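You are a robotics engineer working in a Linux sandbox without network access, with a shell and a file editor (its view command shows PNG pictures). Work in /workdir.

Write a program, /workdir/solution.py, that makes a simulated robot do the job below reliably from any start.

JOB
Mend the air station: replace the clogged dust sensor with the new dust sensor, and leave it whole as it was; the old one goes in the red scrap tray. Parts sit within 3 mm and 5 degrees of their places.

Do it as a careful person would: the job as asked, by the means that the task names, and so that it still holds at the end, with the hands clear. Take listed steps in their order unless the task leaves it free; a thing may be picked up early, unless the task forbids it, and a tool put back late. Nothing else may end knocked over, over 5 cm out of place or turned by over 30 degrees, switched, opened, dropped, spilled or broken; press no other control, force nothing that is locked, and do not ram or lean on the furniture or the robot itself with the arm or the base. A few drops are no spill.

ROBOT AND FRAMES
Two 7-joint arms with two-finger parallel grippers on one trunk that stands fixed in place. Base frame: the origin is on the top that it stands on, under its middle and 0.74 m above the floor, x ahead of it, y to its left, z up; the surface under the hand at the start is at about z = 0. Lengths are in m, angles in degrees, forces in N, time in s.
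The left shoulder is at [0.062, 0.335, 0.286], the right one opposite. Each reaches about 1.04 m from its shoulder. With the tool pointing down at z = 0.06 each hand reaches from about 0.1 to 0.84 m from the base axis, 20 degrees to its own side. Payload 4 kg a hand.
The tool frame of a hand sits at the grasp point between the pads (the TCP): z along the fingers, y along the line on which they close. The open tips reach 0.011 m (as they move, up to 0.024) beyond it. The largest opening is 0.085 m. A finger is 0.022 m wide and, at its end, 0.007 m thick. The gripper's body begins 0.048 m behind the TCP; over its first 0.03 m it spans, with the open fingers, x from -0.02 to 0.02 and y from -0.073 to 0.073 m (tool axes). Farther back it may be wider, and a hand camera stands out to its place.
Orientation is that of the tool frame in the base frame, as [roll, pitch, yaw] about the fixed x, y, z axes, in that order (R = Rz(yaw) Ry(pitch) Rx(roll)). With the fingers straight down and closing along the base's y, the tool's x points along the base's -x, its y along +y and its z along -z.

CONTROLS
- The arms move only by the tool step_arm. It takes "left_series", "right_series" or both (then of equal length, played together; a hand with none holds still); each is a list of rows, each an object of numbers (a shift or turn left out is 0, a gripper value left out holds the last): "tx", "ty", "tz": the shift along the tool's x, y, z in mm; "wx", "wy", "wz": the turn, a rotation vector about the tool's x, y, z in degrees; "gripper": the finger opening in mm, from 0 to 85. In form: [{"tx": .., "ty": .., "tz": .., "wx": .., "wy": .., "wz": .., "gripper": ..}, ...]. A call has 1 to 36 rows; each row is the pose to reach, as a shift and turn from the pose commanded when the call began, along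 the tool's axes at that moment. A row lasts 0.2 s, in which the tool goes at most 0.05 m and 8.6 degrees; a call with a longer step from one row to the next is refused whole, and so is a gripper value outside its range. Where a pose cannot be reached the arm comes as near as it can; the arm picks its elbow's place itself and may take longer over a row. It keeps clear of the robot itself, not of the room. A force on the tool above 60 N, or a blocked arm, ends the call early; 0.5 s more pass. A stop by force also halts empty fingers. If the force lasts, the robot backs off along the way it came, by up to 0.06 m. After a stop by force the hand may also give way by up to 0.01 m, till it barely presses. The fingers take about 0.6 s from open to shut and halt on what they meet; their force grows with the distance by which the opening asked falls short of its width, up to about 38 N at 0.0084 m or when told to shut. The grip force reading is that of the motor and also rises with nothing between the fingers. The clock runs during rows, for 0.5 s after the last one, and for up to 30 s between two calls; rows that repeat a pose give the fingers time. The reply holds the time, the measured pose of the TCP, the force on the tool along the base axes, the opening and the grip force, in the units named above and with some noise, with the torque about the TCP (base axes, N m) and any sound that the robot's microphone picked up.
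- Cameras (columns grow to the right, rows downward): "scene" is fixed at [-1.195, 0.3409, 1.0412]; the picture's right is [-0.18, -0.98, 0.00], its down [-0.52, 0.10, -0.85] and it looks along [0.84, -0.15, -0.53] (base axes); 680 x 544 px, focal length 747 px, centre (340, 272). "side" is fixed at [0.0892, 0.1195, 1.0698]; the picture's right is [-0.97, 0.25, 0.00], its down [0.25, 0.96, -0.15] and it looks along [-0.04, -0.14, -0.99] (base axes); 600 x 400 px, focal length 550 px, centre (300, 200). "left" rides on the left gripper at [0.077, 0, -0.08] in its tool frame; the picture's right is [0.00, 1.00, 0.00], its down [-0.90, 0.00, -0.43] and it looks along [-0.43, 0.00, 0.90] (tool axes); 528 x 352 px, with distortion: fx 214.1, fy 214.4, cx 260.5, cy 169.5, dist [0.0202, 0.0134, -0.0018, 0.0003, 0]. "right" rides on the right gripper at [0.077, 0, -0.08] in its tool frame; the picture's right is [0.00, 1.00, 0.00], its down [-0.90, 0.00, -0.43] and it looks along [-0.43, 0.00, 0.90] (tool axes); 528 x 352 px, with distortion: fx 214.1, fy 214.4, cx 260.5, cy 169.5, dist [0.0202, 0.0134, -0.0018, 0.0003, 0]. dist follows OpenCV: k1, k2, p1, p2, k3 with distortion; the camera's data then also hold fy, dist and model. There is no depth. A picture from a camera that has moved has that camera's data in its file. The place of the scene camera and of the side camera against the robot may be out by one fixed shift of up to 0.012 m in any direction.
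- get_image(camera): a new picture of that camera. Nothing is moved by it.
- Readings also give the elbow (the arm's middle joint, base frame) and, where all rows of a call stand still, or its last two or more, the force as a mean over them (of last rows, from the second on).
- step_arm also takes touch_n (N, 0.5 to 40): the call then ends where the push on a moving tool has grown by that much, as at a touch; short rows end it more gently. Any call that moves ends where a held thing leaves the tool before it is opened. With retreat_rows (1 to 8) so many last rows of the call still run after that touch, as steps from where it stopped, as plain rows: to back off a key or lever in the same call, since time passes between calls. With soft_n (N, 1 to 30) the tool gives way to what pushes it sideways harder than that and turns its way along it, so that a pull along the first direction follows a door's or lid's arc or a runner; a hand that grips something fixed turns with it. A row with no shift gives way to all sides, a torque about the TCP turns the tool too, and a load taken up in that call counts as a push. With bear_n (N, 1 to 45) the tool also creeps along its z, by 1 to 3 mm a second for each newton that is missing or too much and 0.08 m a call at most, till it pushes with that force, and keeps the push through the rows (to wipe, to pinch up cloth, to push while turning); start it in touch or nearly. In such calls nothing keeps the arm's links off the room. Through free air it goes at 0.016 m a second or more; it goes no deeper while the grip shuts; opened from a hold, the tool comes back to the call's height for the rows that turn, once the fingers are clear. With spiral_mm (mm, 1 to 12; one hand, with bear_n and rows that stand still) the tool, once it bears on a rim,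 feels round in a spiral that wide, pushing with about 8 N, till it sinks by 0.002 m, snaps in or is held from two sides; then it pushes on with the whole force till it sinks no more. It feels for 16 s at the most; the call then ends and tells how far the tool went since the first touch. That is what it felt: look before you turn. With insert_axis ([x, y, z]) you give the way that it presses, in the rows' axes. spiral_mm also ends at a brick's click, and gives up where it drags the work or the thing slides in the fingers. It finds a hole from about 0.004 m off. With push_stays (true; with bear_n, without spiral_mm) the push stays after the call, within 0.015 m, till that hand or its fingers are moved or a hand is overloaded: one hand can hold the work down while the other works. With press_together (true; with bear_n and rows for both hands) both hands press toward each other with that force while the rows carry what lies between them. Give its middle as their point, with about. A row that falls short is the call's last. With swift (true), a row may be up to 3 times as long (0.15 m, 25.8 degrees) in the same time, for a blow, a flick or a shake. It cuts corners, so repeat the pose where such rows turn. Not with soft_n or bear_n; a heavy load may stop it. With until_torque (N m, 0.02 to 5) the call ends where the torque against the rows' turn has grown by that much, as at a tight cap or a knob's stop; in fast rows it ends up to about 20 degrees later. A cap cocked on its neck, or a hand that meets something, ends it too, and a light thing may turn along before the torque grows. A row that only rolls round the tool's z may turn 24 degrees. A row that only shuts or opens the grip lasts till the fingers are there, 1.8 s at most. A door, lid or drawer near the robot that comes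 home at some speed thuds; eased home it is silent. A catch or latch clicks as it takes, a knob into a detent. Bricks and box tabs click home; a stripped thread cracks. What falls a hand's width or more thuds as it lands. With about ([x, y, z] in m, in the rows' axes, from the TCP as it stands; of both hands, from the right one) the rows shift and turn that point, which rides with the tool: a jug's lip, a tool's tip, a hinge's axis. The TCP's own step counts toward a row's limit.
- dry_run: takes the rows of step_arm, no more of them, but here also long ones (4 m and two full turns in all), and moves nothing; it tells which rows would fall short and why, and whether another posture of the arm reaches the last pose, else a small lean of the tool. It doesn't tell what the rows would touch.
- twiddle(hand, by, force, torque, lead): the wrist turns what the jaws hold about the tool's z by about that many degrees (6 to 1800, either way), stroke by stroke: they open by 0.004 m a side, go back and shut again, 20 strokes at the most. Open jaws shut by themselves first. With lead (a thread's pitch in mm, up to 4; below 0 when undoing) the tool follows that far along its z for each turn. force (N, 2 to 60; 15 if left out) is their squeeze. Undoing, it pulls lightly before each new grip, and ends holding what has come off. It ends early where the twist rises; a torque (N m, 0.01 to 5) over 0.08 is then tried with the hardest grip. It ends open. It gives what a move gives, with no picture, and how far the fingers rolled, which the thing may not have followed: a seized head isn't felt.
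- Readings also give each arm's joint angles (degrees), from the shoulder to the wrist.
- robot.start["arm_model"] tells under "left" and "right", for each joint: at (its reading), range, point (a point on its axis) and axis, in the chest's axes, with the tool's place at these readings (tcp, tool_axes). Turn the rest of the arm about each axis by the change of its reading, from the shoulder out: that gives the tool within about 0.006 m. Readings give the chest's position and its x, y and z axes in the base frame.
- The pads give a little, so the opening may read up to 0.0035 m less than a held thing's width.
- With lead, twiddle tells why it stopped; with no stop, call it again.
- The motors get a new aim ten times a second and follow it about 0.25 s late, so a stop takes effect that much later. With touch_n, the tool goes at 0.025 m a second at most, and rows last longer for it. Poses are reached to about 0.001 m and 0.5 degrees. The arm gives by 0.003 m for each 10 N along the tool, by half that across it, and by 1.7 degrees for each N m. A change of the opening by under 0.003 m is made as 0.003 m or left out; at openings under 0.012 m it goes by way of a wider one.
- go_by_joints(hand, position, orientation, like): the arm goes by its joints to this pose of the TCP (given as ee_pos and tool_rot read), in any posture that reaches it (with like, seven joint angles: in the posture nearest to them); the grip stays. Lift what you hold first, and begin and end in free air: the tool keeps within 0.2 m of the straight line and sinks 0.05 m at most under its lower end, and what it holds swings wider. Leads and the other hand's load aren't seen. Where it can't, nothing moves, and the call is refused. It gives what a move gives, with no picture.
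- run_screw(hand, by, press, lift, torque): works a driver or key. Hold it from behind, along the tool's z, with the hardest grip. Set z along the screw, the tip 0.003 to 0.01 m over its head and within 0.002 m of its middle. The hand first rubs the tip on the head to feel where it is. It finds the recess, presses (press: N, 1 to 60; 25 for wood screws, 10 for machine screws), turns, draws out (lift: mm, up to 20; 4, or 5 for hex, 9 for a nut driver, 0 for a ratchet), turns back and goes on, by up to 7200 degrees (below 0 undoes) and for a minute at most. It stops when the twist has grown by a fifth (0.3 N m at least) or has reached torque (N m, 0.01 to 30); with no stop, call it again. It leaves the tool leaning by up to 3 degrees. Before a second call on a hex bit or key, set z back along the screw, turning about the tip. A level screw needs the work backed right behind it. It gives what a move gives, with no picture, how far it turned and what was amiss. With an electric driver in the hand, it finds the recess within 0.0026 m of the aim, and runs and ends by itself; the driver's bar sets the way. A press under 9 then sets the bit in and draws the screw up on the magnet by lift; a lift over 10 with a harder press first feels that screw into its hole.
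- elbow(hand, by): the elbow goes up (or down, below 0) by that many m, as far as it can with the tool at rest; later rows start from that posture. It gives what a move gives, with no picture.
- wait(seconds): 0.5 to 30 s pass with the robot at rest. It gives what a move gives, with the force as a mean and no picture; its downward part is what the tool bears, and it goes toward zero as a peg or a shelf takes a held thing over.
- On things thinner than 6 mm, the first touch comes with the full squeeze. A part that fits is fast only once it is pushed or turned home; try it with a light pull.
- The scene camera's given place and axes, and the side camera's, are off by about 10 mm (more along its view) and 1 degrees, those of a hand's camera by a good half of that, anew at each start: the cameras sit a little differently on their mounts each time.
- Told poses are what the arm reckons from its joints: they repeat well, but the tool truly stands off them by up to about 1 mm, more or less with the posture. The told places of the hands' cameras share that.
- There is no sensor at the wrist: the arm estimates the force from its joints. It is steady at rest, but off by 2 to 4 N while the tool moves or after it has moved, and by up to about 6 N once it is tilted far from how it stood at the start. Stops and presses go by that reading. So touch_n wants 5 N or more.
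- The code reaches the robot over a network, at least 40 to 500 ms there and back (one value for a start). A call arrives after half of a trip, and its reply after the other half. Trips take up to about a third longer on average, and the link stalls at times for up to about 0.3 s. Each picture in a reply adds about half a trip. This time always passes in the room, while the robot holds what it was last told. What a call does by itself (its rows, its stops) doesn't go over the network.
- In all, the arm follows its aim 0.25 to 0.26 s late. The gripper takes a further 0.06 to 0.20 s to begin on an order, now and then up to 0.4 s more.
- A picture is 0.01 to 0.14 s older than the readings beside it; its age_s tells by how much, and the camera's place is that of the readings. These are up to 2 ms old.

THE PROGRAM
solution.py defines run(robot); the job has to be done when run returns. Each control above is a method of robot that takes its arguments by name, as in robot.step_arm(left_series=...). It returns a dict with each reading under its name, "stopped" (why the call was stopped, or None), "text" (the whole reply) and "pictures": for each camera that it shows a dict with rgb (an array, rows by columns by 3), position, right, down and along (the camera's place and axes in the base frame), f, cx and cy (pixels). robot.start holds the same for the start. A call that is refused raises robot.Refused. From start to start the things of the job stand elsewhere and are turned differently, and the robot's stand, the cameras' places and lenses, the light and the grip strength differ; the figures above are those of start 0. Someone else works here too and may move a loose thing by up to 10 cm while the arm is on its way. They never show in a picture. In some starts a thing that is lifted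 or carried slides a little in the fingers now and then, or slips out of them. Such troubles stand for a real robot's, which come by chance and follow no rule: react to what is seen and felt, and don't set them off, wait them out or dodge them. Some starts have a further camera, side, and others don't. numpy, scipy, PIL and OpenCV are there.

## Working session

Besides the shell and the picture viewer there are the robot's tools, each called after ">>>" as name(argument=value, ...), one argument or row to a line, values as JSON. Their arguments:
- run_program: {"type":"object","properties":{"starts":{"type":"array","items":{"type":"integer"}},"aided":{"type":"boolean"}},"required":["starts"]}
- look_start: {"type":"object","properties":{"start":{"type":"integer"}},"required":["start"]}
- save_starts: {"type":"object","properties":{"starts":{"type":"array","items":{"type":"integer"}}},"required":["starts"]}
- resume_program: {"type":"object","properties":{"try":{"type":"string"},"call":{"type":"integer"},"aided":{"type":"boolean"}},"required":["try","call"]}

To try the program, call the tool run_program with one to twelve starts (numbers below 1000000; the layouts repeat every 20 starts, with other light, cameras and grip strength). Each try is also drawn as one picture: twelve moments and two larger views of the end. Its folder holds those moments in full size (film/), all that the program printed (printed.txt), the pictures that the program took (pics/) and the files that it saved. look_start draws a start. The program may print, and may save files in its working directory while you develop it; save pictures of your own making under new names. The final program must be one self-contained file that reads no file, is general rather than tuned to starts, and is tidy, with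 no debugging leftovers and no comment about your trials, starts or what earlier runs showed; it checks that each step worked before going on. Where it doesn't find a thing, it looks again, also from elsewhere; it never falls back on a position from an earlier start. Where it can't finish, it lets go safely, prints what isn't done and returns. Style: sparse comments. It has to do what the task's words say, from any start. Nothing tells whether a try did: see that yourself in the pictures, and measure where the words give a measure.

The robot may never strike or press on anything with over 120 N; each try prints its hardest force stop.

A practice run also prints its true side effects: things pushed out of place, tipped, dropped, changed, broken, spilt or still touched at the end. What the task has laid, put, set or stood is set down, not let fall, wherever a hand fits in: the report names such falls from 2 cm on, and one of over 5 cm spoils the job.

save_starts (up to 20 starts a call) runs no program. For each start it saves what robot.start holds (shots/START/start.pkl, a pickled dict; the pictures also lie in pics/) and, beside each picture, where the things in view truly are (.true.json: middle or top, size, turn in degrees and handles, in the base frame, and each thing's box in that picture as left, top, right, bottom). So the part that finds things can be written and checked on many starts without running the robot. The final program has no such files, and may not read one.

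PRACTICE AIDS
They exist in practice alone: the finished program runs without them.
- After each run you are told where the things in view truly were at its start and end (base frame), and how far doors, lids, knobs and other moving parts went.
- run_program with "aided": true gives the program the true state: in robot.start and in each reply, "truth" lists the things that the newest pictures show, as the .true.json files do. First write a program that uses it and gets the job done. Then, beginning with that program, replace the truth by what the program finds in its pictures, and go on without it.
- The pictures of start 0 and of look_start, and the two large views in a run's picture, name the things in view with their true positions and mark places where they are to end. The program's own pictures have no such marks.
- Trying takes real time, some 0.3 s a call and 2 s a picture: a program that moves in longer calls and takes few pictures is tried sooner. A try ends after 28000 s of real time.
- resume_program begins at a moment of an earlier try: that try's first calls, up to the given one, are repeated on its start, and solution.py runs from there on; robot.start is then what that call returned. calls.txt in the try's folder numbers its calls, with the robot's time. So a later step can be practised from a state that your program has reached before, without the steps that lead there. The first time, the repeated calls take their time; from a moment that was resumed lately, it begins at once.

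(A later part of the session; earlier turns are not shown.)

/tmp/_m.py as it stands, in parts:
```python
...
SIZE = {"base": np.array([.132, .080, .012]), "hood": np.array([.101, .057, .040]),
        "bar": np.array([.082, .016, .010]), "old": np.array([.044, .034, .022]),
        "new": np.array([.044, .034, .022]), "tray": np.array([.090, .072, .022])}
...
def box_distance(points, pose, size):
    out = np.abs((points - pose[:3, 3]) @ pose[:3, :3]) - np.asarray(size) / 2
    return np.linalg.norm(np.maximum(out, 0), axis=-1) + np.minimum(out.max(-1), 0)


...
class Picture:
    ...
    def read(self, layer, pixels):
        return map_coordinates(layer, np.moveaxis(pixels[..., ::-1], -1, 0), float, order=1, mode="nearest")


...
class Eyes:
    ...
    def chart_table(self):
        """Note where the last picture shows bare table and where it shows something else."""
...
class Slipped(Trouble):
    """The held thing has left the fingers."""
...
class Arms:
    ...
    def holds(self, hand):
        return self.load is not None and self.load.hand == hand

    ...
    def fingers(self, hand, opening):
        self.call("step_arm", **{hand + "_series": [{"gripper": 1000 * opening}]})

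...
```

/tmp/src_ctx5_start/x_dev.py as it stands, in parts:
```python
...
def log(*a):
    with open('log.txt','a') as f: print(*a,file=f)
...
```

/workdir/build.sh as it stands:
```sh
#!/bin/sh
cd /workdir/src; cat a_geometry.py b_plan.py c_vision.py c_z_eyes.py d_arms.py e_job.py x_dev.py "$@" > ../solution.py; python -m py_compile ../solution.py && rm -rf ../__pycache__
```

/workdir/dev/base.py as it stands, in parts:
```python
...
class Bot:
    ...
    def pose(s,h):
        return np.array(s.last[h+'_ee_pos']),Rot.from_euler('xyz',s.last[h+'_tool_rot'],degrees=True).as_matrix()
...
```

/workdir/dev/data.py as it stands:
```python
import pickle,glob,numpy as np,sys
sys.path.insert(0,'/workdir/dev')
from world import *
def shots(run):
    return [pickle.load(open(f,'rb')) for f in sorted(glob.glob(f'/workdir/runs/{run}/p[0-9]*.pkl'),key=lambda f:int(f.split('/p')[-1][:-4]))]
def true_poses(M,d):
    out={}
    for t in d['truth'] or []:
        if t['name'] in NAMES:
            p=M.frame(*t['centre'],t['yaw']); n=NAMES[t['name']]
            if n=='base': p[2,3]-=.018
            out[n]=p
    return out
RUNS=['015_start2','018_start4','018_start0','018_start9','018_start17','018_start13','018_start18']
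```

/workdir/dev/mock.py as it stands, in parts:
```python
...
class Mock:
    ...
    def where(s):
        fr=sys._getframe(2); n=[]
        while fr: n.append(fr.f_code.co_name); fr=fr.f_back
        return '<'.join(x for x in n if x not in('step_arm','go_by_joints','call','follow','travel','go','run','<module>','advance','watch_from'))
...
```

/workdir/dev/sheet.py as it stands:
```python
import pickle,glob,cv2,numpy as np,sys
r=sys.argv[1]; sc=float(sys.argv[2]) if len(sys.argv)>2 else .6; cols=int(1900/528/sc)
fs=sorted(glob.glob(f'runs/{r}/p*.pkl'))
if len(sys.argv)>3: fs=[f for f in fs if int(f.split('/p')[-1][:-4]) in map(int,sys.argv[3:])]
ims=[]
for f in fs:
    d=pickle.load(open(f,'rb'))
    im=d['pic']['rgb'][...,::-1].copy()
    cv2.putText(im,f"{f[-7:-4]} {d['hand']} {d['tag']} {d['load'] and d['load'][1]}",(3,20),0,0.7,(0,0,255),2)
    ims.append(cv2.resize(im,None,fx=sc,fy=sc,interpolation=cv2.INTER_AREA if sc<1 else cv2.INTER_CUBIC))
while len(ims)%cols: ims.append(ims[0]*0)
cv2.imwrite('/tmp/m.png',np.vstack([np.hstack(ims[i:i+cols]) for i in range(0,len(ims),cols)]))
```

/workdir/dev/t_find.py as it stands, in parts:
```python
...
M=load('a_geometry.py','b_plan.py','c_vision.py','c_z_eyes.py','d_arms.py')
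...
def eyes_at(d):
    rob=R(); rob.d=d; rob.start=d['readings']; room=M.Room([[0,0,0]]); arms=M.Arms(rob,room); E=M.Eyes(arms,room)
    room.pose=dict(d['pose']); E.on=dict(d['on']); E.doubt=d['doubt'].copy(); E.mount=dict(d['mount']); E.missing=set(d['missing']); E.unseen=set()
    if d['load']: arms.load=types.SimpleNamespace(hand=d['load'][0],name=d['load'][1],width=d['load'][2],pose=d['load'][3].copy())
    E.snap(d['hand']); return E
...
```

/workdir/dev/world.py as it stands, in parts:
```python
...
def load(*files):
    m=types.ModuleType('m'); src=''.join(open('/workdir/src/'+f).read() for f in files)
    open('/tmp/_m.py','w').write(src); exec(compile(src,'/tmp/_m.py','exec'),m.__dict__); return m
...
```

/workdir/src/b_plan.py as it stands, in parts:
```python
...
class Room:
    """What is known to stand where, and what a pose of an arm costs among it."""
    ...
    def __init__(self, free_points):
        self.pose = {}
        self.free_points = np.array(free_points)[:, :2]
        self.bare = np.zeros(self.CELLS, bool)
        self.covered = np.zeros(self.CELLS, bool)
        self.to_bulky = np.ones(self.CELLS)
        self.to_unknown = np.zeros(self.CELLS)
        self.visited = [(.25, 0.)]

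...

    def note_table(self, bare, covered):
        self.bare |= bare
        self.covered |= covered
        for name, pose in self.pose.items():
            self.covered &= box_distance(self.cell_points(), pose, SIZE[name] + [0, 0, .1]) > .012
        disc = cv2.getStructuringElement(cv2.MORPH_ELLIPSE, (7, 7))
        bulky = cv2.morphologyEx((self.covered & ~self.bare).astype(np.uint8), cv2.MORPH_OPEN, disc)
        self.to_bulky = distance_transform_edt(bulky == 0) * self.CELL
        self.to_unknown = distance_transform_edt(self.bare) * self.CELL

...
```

View /workdir/runs/022_start208/film.png

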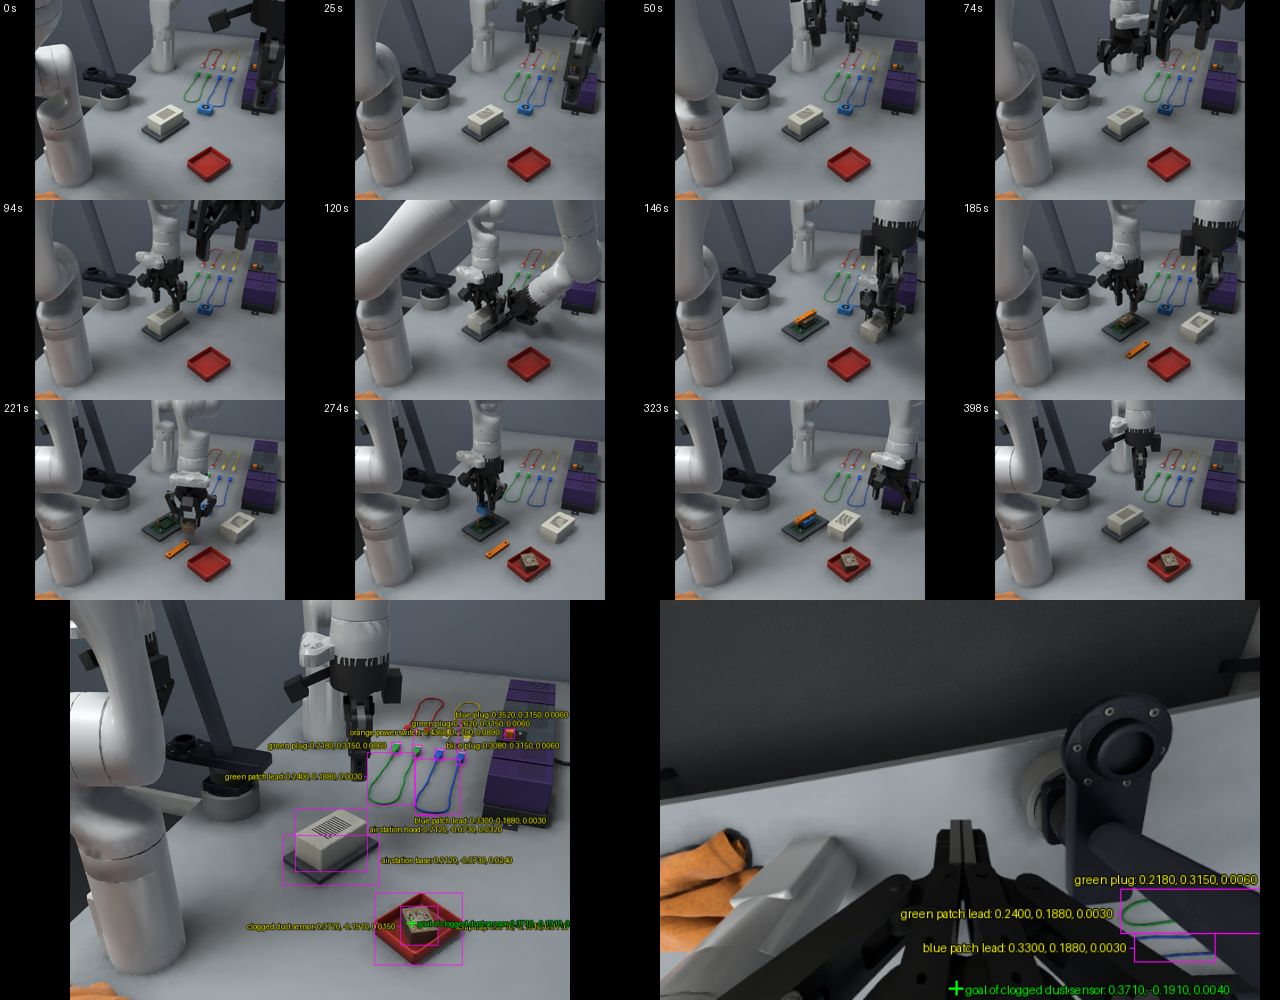

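```bash
cd /workdir && sed -n 1,40p runs/022_start201/log.txt | cut -c1-220; grep -h elbow runs/022_*/log.txt | sort | awk '{print $3,$4,$5}' | tr '\n' ';'; python dev/sheet.py 022_start201 1 10 11 12 38
```

```text
  p1 c1 l survey<run |  |base [-144. -157.   -0.] 19.0 t0 u4.5  {'new', 'bar', 'tray', 'old', 'hood', 'base'}
  p2 c2 r survey<run |  |base [-144. -157.   -0.] 19.0 t0 u4.5  {'new', 'bar', 'tray', 'old', 'hood', 'base'}
  p3 c17 l survey<run | hood s0.90 v0.91 c1.00 x2; new s1.00 v1.00 c0.99 x0; tray s1.00 v1.00 c1.00 x5 |base [-1.  3. -0.] -0.1 t0 u4.2 CHANGE  
  p4 c26 r survey<run | hood s0.91 v1.00 c1.00 x7; new s1.00 v1.00 c0.93 x1; tray s1.00 v1.00 c1.00 x9 |base [ 2.6  3.2 -0. ] 0.4 t0 u3.5  
  p5 c30 r calibrate | hood s0.86 v1.00 c1.00 x3 |base [ 0.6 -0.4 -0. ] 0.4 t0 u2.1  
  p6 c34 r calibrate | hood s1.00 v1.00 c1.00 x9 |base [-0.1  0.6 -0. ] 0.5 t0 u2.0  
   elbow right True 0.063 0.003
  p7 c40 r calibrate | hood s1.00 v1.00 c1.00 x1 |base [-0.5  0.3 -0. ] 0.4 t0 u0.9  
  p8 c43 r reach | hood s0.99 v0.89 c1.00 x2 |hood [-0.5  0.2  0. ] 0.3 t0 u0.8  
  p9 c45 r reach | hood s0.99 v1.00 c1.00 x0 |hood [-0.6  0.2  0. ] 0.3 t0 u0.8  
open 3.4 right 0.0 [ 0.058 -0.032]
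   elbow left True 0.059 0.012
hold True -0.0025 2.0
pull 0.0031 1.4 24.0 pop
  p10 c70 r hover | hood s0.95 v1.00 c0.96 x0 |hood [ 0.1  0.2 -0.4] 0.2 t0 u0.7  
  p11 c72 r hover | hood s0.94 v1.00 c0.96 x0 |hood [ 0.2 -0.3  0.1] 0.2 t0 u0.7  
set down hood 0.0035
  p12 c77 r confirm<let_go | hood s0.96 v1.00 c1.00 x42 |hood [ 1.1 -0.3 -3. ] 0.0 t3 u0.7  
transfer bar None 1.4 ('right', 0.016, 0)
   elbow right True 0.059 0.011
  p13 c81 r reach | base s0.99 v0.68 c0.84 x0 |bar [-0.5 -0.5 -0. ] 0.2 t0 u0.7  
  p14 c83 r reach | base s0.96 v0.72 c0.93 x1 |bar [-0.5 -0.3 -0. ] 0.2 t0 u0.7  
  p15 c91 r hover | bar s0.91 v1.00 c0.86 x0 |bar [ 0.3 -0.5 -0.3] 0.1 t0 u0.6  
  p16 c93 r hover | bar s0.89 v1.00 c0.90 x0 |bar [ 0.6  0.2 -0.4] 0.1 t1 u0.6  
set down bar -0.0
  p17 c98 r confirm<let_go | bar s1.00 v1.00 c0.97 x0 |bar [0.3 0.1 0. ] -0.0 t0 u0.6  
transfer old tray 0.1 ('right', 0.034, 0)
  p18 c102 r reach | base s0.96 v0.73 c0.88 x0 |old [-0.5 -0.6  0. ] 0.2 t0 u0.6  
  p19 c104 r reach | base s0.96 v0.83 c0.94 x1 |old [-0.6 -0.7  0. ] 0.2 t0 u0.6  
  p20 c111 r hover | old s0.84 v1.00 c0.92 x1; tray s1.00 v0.86 c0.97 x1 |tray [ 0.3 -0.6  0. ] 0.6 t0 |old [ 0.5 -0.9 -0.5] 0.4 t1 u0.6  
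  p21 c113 r hover | old s0.80 v1.00 c0.87 x0 |old [ 1.  -0.4 -1.2] 0.6 t2 u0.6  
set down old 0.0034
  p22 c118 r confirm<let_go | tray s0.67 v0.83 c0.88 x1 |old [1.1 0.2 0. ] 0.8 t0 u0.6  
confirm old 0.87 1.0 1.0 [-0.2 -0.4 -1.6  1.2 -2.2 -0.1]
transfer new base 2.2 ('right', 0.034, 8)
   elbow right True 0.061 0.006
  p23 c127 r reach | new s1.00 v1.00 c1.00 x2 |new [0.9 0.5 0. ] -0.1 t0 u0.5  
  p24 c129 r reach | new s1.00 v1.00 c0.91 x1 |new [0.9 0.6 0. ] -0.0 t0 u0.5  
  p25 c137 r hover | new s0.88 v1.00 c0.93 x1; base s1.00 v0.60 c0.87 x1 |base [ 0.1 -0.  -0. ] 0.2 t0 |new [0.1 0.1 0.4] 0.1 t0 u0.5  
  p26 c139 r hover | new s0.88 v1.00 c0.95 x3; base s0.86 v0.58 c0.94 x1 |base [ 0.1 -0.1 -0. ] 0.3 t0 |new [ 0.4 -0.4  0.4] 0.0 t0 u0.4  
False 0.056 0.056;False 0.06 0.014;True 0.055 0.008;True 0.055 0.011;True 0.056 0.006;True 0.056 0.006;True 0.056 0.01;True 0.057 0.005;True 0.057 0.011;True 0.059 0.007;True 0.059 0.012;True 0.06 0.008;True 0.061 0.007;True 0.061 0.007;True 0.064 0.008;True 0.072 0.003;True 0.072 0.005;True 0.086 0.003;False 0.059 0.01;False 0.059 0.015;False 0.062 0.025;False 0.063 0.028;False 0.067 0.028;False 0.071 0.045;True 0.055 0.009;True 0.055 0.013;True 0.056 0.006;True 0.057 0.003;True 0.058 0.005;True 0.058 0.009;True 0.059 0.008;True 0.059 0.011;True 0.06 0.005;True 0.06 0.01;True 0.06 0.012;True 0.061 0.005;True 0.061 0.006;True 0.061 0.006;True 0.061 0.008;True 0.063 0.003;True 0.064 0.007;True 0.064 0.011;True 0.065 0.012;True 0.066 0.009;True 0.068 0.012;True 0.071 0.005;True 0.172 0.008;True 0.207 0.005;
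```

View /tmp/m.png

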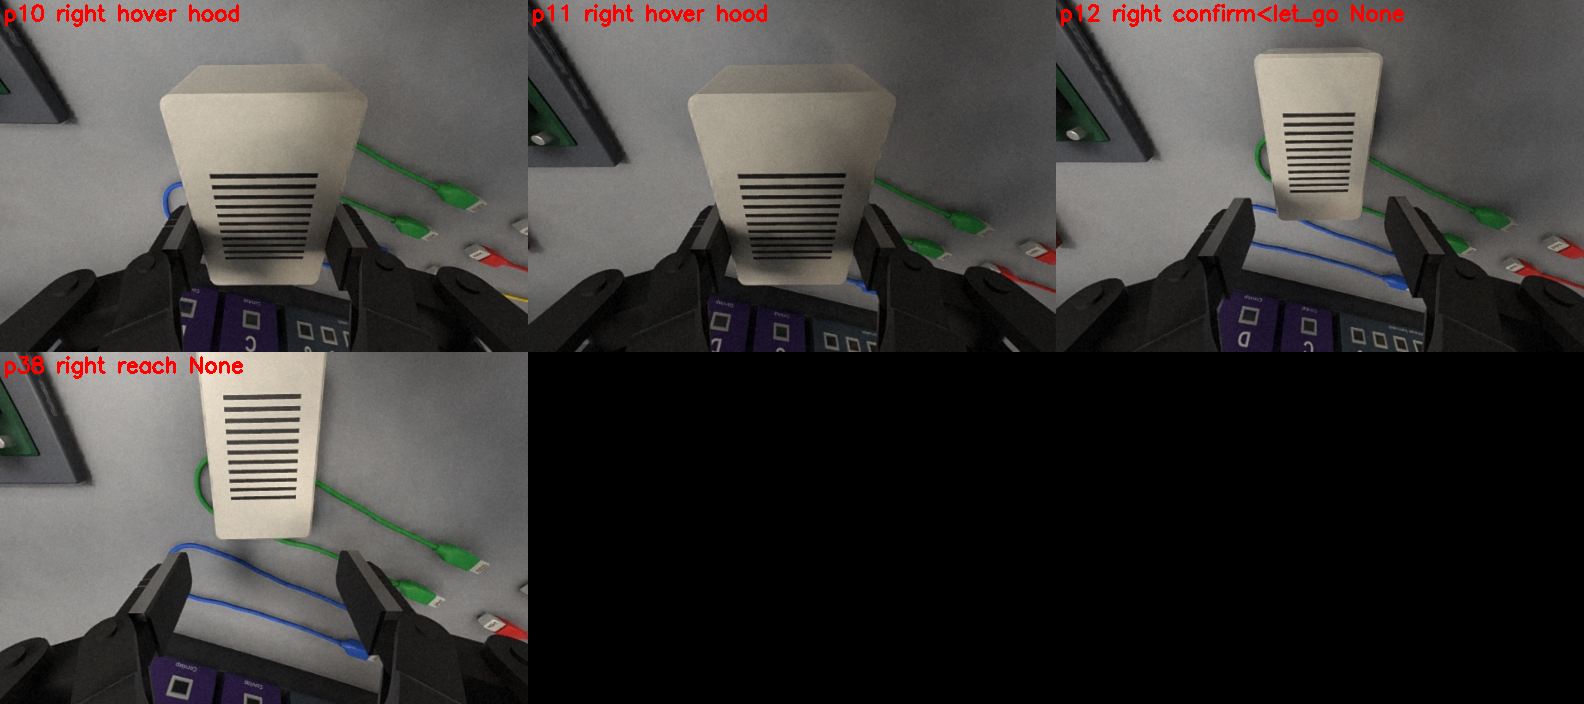

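```bash
cd /workdir && cat dev/replay.py; cat dev/t_find.py; cat /tmp/m3.txt | grep -v mended | tail -9
```

```text
import sys,time; sys.path.insert(0,'/workdir/dev')
from data import *
import cv2,types
M=load('a_geometry.py','b_plan.py','c_vision.py','c_z_eyes.py','d_arms.py')
np.set_printoptions(precision=1,suppress=True,linewidth=200)
def mm(v): return np.r_[1000*v[:3],np.degrees(v[3:])]
def err(p,t):
    e=t[:3,:3].T@(p[:3,3]-t[:3,3]); return np.r_[1000*e,M.wrap(M.yaw_of(p)-M.yaw_of(t),180)]
class R:
    class Refused(Exception): pass
    def get_image(s,camera): return dict(s.d['readings'],pictures={camera:s.d['pic']})
cams=pickle.load(open('/tmp/cams.pkl','rb'))
def replay(r,verbose=True):
    S=shots(r); rob=R(); rob.start=S[0]['readings']; room=M.Room([[0,0,0]]); arms=M.Arms(rob,room); E=M.Eyes(arms,room); M.log=print
    for i,d in enumerate(S,1):
        rob.d=d; arms.readings.update(d['readings']); TP=true_poses(M,d); h=d['hand']
        if arms.load and (not d['load'] or d['load'][1]!=arms.load.name):
            n=arms.load.name; arms.load=None; c=d['on'].get(n)
            E.attach(n,c,room.pose[c]@np.linalg.inv(d['pose'][c])@d['pose'][n] if c else d['pose'][n])
        if d['load']:
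            if not arms.load:
                arms.load=types.SimpleNamespace(hand=d['load'][0],name=d['load'][1],width=d['load'][2],pose=d['load'][3].copy()); E.detach(arms.load.name)
            room.pose[arms.load.name]=arms.tool(arms.load.hand)@arms.load.pose
        t=time.time(); want=list(M.SIZE) if d['tag']=='scan' else [] if d['tag']=='bare' else [d['tag']]
        log=[]; ab=E.absorb
        def spy(n,f): log.append('%s s%.2f v%.2f c%.2f x%.0f'%(n,f.support,f.share,f.colour,E.surprise(n,f)[2])); ab(n,f)
        E.absorb=spy; c0=E.changes
        seen=E.look(h,want); del E.absorb
        o=f"{i} {h[0]} {d['tag']} {time.time()-t:.1f}s "+'; '.join(log)
        for n in want[:1]+([arms.load.name] if arms.load else []):
            if n in TP and n in room.pose: o+=f" |{n} {err(room.pose[n],TP[n])}"
        o+=f" cam{mm(M.offset(M.motion(cams[(r,h)]),E.mount[h]))[:3] if (r,h) in cams else ''} u{1000*E.unsure(h):.1f}"
        if E.changes>c0: o+=' CHANGE'
        if E.missing: o+=f' missing {E.missing}'
        if set(want[:1])-seen: o+=' UNSEEN'
        if verbose: print(o)
    return room
if __name__=='__main__':
    for r in sys.argv[1:]:
        room=replay(r)
        cv2.imwrite(f'/tmp/tab_{r}.png',cv2.resize(np.dstack([room.bare*255,(room.to_bulky==0)*255,(room.covered&~room.bare)*255]).astype(np.uint8)[::-1,::-1],None,fx=2,fy=2,interpolation=cv2.INTER_NEAREST))
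import sys,os,time,types; sys.path.insert(0,'/workdir/dev')
from data import *
M=load('a_geometry.py','b_plan.py','c_vision.py','c_z_eyes.py','d_arms.py')
class R:
    class Refused(Exception): pass
    def get_image(s,camera): return dict(s.d['readings'],pictures={camera:s.d['pic']})
def eyes_at(d):
    rob=R(); rob.d=d; rob.start=d['readings']; room=M.Room([[0,0,0]]); arms=M.Arms(rob,room); E=M.Eyes(arms,room)
    room.pose=dict(d['pose']); E.on=dict(d['on']); E.doubt=d['doubt'].copy(); E.mount=dict(d['mount']); E.missing=set(d['missing']); E.unseen=set()
    if d['load']: arms.load=types.SimpleNamespace(hand=d['load'][0],name=d['load'][1],width=d['load'][2],pose=d['load'][3].copy())
    E.snap(d['hand']); return E
def tru(d,n):
    return next((t for t in d['truth'] or [] if NAMES.get(t['name'])==n),None)
if __name__=='__main__':
    r,names=sys.argv[1],sys.argv[2].split(','); S=shots(r)
    for i in (map(int,sys.argv[3:]) if len(sys.argv)>3 else range(5,len(S)+1)):
        d=S[i-1]
        for n in names:
            if d['load'] and d['load'][1]==n: continue
            E=eyes_at(d); L=[]; M.log=lambda *a: L.append(a); was=E.on.pop(n,None); E.missing.add(n); t=time.time()
            ok=E.find(n); T=tru(d,n); t=time.time()-t
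            if ok:
                p=E.room.pose[n]; e=1000*(p[:3,3]-T['centre']) if T else np.full(3,999.)
                bad=np.abs(e).max()>3 or abs(M.tilt_of(p)-T.get('tilt',0))>6 and n not in('bar','old') or E.on.get(n)!=was
                if bad or len(sys.argv)>3: print(i,n,'BAD' if bad else 'ok',np.round(e,1),'tilt',round(M.tilt_of(p)),T and T.get('tilt'),E.on.get(n),was,[tuple(map(float,x)) for x in L[0][2][:2]],'%.1fs'%t)
            elif T and (len(sys.argv)>3 or 0): print(i,n,'not found',[tuple(map(float,x)) for x in L[0][2][:2]],'%.1fs'%t)
6:2 cpu 11 t 240 calls 148 pics 42 env [0.034 0.122 0.152] top 0.061  [] 
7:2 cpu 11 t 247 calls 158 pics 42 env [0.033 0.118 0.099] top 0.061  [] 
8:2 cpu 8 t 251 calls 149 pics 42 env [0.054 0.214 0.198] top 0.061  [] 
9:2 cpu 9 t 308 calls 194 pics 45 env [0.033 0.099 0.057] top 0.061  [] 
10:2 cpu 10 t 263 calls 163 pics 42 env [0.05  0.111 0.105] top 0.061  [] 
11:2 cpu 38 t 294 calls 181 pics 42 env [0.062 0.099 0.203] top 0.061  [] 
12:2 cpu 15 t 261 calls 160 pics 42 env [0.042 0.18  0.157] top 0.061  [] 
13:2 cpu 15 t 297 calls 180 pics 45 env [0.036 0.162 0.171] top 0.061  [] 
14:2 cpu 15 t 256 calls 156 pics 42 env [0.042 0.139 0.137] top 0.061  [] 
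```

```bash
cd /workdir && python - <<'EOF'
p='src/b_plan.py'; s=open(p).read()
s=s.replace('''        self.covered = np.zeros(self.CELLS, bool)
''','''        self.covered = np.zeros(self.CELLS, bool)
        self.votes = np.zeros(self.CELLS)
''')
s=s.replace('''    def note_table(self, bare, covered):
        self.bare |= bare
''','''    def note_table(self, bare, covered):
        """Bulky is what no view shows bare; fit to put things on is what most views show bare all round."""
        self.votes += np.where(cv2.dilate(covered.astype(np.uint8), np.ones((3, 3))), -1, bare)
        self.bare |= bare
''')
s=s.replace("distance_transform_edt(self.bare) * self.CELL","distance_transform_edt(self.votes > 0) * self.CELL")
open(p,'w').write(s)
EOF
cat > dev/t_chart.py <<'EOF'
import sys; sys.path.insert(0,'/workdir/dev')
from t_find import *
import cv2
out=[]
for a in sys.argv[1:]:
    r,n=a.split(':'); S=shots(r); room=M.Room([[0,0,0]])
    for i in range(int(n)):
        d=S[i]; nx=S[i+1]; E=eyes_at(d); room.pose=dict(nx['pose']); 
        if d['load'] or nx['load']: room.pose=dict(d['pose'])
        E.room=room; E.mount=dict(nx['mount']); E.missing=set(nx['missing']); E.chart_table()
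    im=np.dstack([room.bare*120,(room.to_unknown>0)*200,(room.to_bulky==0)*255]).astype(np.uint8)[20:150,20:190][::-1,::-1]
    im=cv2.resize(im,None,fx=2.4,fy=2.4,interpolation=cv2.INTER_NEAREST); cv2.putText(im,a,(5,15),0,.5,(255,255,255)); out.append(im)
while len(out)%4: out.append(0*out[0])
cv2.imwrite('/tmp/m.png',np.vstack([np.hstack(out[i:i+4]) for i in range(0,len(out),4)]))
EOF
python dev/t_chart.py $(for s in 200 201 206 207 208 210 212 214 215 219; do echo 022_start$s:9; done) 022_start201:28 022_start200:28
```

```text
(no output)
```

View /tmp/m.png

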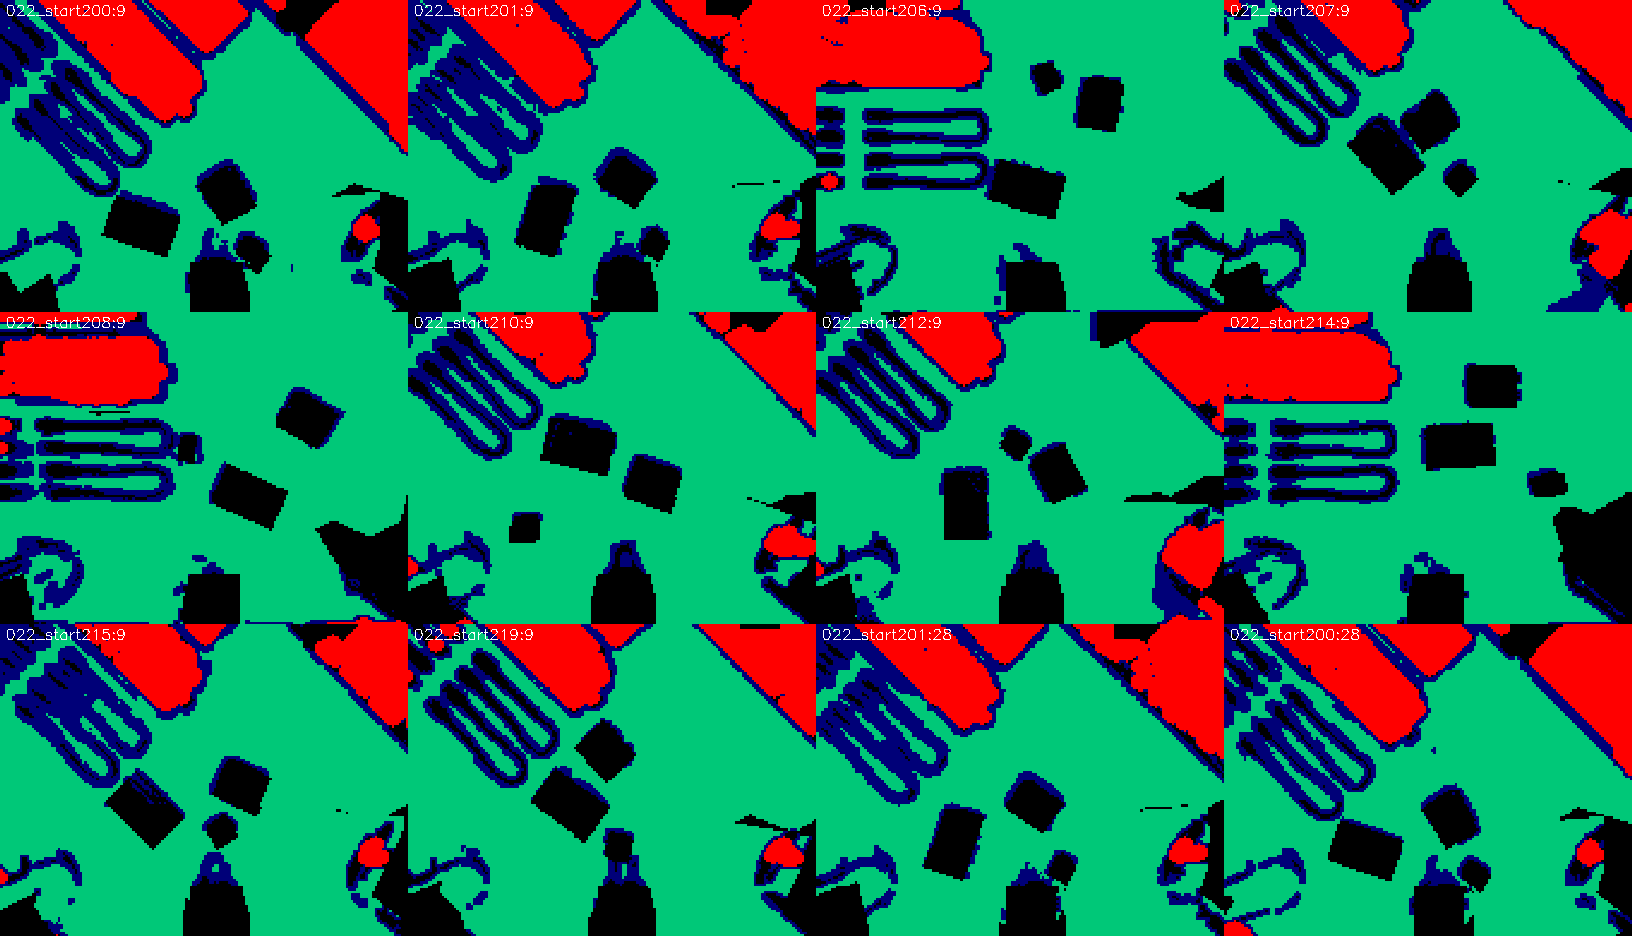

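```bash
cd /workdir && ls runs/020_start100 | grep -v pkl | head; grep -n "Trouble\|transfer\|settle" runs/020_start100/log.txt | head -60; cat /tmp/m3.txt | grep -v mended | tail -7; grep -n "left the\|no longer\|slip" runs/020_start100/trace.txt runs/022_start210/trace.txt | cut -c1-330
```

```text
calls.txt
film
film.png
log.txt
pics
printed.txt
solution.py
trace.txt
17:transfer bar None 1.1 ('right', 0.016, 0)
24:transfer old tray 0.1 ('right', 0.034, 0)
32:transfer new None 100.0 ('left', 0.044, 8)
43:transfer new base 1.5 ('right', 0.034, 16)
44:## Trouble: go_by_joints was refused: it found no way there; nothing moved.
46:transfer new base 3.9 ('left', 0.034, 16)
48:transfer new base 4.0 ('left', 0.034, 16)
51:## Trouble: the new sensor left the fingers.
53:settle new None [ 0.1025 -0.1541  0.0111] 178 2 0.0001
55:transfer new None 22.8 ('left', 0.044, 160)
62:transfer new None 10.6 ('right', 0.044, 80)
64:## Trouble: the new sensor is not to be seen where it was.
66:settle new None [ 0.2735 -0.193   0.0164] 91 1 -0.0006
68:transfer new None 17.5 ('right', 0.044, 90)
71:## Trouble: the new sensor left the fingers.
73:settle new None [ 0.272  -0.1935  0.0161] 90 0 -0.0009
75:transfer new None 17.4 ('right', 0.044, 90)
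83:settle new None [ 0.231  -0.1897  0.0116] 177 3 0.0006
85:transfer new None 22.4 ('left', 0.044, 150)
93:settle new None [0.1852 0.2932 0.0209] 90 1 0.0039
95:transfer new None 6.5 ('right', 0.044, 70)
102:transfer new None 4.6 ('right', 0.044, 40)
104:## Trouble: the new sensor is not to be seen where it was.
106:settle new None [0.2699 0.1009 0.0112] 178 2 0.0002
108:transfer new None 21.9 ('right', 0.044, 150)
116:settle new None [0.1597 0.2946 0.0168] 88 2 -0.0002
118:transfer new None 10.8 ('right', 0.022, 90)
126:settle new None [0.1866 0.2894 0.0123] 0 0 0.0013
128:transfer new base 0.6 ('right', 0.034, 0)
131:## Trouble: the new sensor left the fingers.
133:settle new None [0.0466 0.1774 0.0114] 178 2 0.0004
135:transfer new None 21.9 ('right', 0.044, 160)
138:## Trouble: the right hand was stopped on its way.
139:## Trouble: found no way to put the new sensor down.
140:## Trouble: found no way to put the new sensor down.
141:## Trouble: found no way to put the new sensor down.
142:## Trouble: found no way to put the new sensor down.
143:## Trouble: found no way to put the new sensor down.
144:## Trouble: found no way to put the new sensor down.
145:## Trouble: found no way to put the new sensor down.
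146:## Trouble: found no way to put the new sensor down.
147:## Trouble: found no way to put the new sensor down.
148:## Trouble: found no way to put the new sensor down.
12:2 cpu 15 t 261 calls 160 pics 42 env [0.042 0.18  0.157] top 0.061  [] 
13:2 cpu 15 t 297 calls 180 pics 45 env [0.036 0.162 0.171] top 0.061  [] 
14:2 cpu 15 t 256 calls 156 pics 42 env [0.042 0.139 0.137] top 0.061  [] 
15:2 cpu 9 t 293 calls 174 pics 42 env [0.035 0.122 0.106] top 0.061  [] 
16:2 cpu 13 t 255 calls 158 pics 42 env [0.038 0.153 0.156] top 0.061  [] 
17:2 cpu 11 t 271 calls 162 pics 42 env [0.043 0.102 0.145] top 0.071  [] ('new', 'hover<put')
18:2 cpu 20 t 316 calls 190 pics 45 env [0.024 0.126 0.075] top 0.061  [] 
runs/020_start100/trace.txt:162:162 349.9 travel<go<watch_from<hover left 19 [0.1174, -0.1453, 0.0813] [-179.9, 15.9, -128.0] F [-0.5, -0.1, 0.8] op 0.0 24.5 oF [1.7, 0.5, -1.6] ['stopped in row 1 (left hand): the held thing left the tool; the commanded pose is now the measured one']
runs/020_start100/trace.txt:209:209 470.9 straight<rise<lift<take_up right 5 [0.273, -0.1931, 0.0694] [-179.7, -0.1, 133.4] F [1.7, -1.7, -0.4] op 0.0 23.0 oF [-2.1, -2.4, -0.8] ['stopped in row 5 (right hand): the held thing left the tool; the commanded pose is now the measured one']
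runs/020_start100/trace.txt:362:362 824.5 travel<go<watch_from<hover right 13 [0.1102, 0.1093, 0.0949] [-180.0, 0.2, 70.5] F [1.3, 1.1, -3.3] op 0.0 26.1 oF [-1.0, 0.7, 0.0] ['stopped in row 13 (right hand): the held thing left the tool; the commanded pose is now the measured one']
runs/022_start210/trace.txt:50:50 97.0 straight<open_station<advance<run left 1 [0.3328, 0.1448, 0.034] [-179.4, 37.9, 76.9] F [-1.0, 1.3, 0.3] op 0.0684 0.1 oF [-0.7, -0.2, -2.6] ['stopped in row 1 (left hand): the held thing left the tool; the commanded pose is now the measured one']
runs/022_start210/trace.txt:96:96 171.0 straight<rise<lift<put right 5 [0.319, 0.0917, 0.0937] [179.8, 0.2, 74.7] F [0.7, 1.4, -1.9] op 0.0229 0.1 oF [-0.3, -0.1, -0.4] ['stopped in row 5 (right hand): the held thing left the tool; the commanded pose is now the measured one']
```

```bash
cd /workdir && cat > dev/inject.py <<'EOF'

_travel=Arms.travel
def _dropping(s,hand,way):
    if not hasattr(s,'plan'):
        s.dice=np.random.default_rng(int(1e6*abs(sum(s.robot.start['pictures']['scene']['position']))))
        keys=[('hood',None),('bar',None),('old','tray'),('new','base'),('bar','base'),('hood','base')]
        s.plan={keys[i] for i in s.dice.choice(6,3,replace=False)}; log('## plan',s.plan,s.robot.start['pictures']['scene']['position'])
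    key=s.holds(hand) and s.load.destinations and (s.load.name,s.load.destinations[0])
    if key in s.plan and len(way)>5:
        s.plan.discard(key)
        low=[i for i,t in enumerate(way) if any(box_distance((t@s.load.pose)[None,:3,3],s.room.pose[n],SIZE[n]+[0,0,1]).min()<.012 for n in SIZE if n!=s.load.name)]
        k=s.dice.choice(low) if low and s.dice.random()<.7 else s.dice.integers(len(way))
        _travel(s,hand,way[:k+1])
        log('## DROP',key,np.round(s.room.pose[s.load.name][:3,3],3))
        s.fingers(hand,min(s.load.width+.02,.085)); s.fingers(hand,0)
        raise Slipped('injected')
    _travel(s,hand,way)
Arms.travel=_dropping
EOF
./build.sh ../dev/inject.py; tail -3 /tmp/m3.txt
```

```text
18:2 cpu 20 t 316 calls 190 pics 45 env [0.024 0.126 0.075] top 0.061  [] 
The air station is mended.
19:2 cpu 11 t 249 calls 153 pics 42 env [0.045 0.155 0.142] top 0.061  [] 
```

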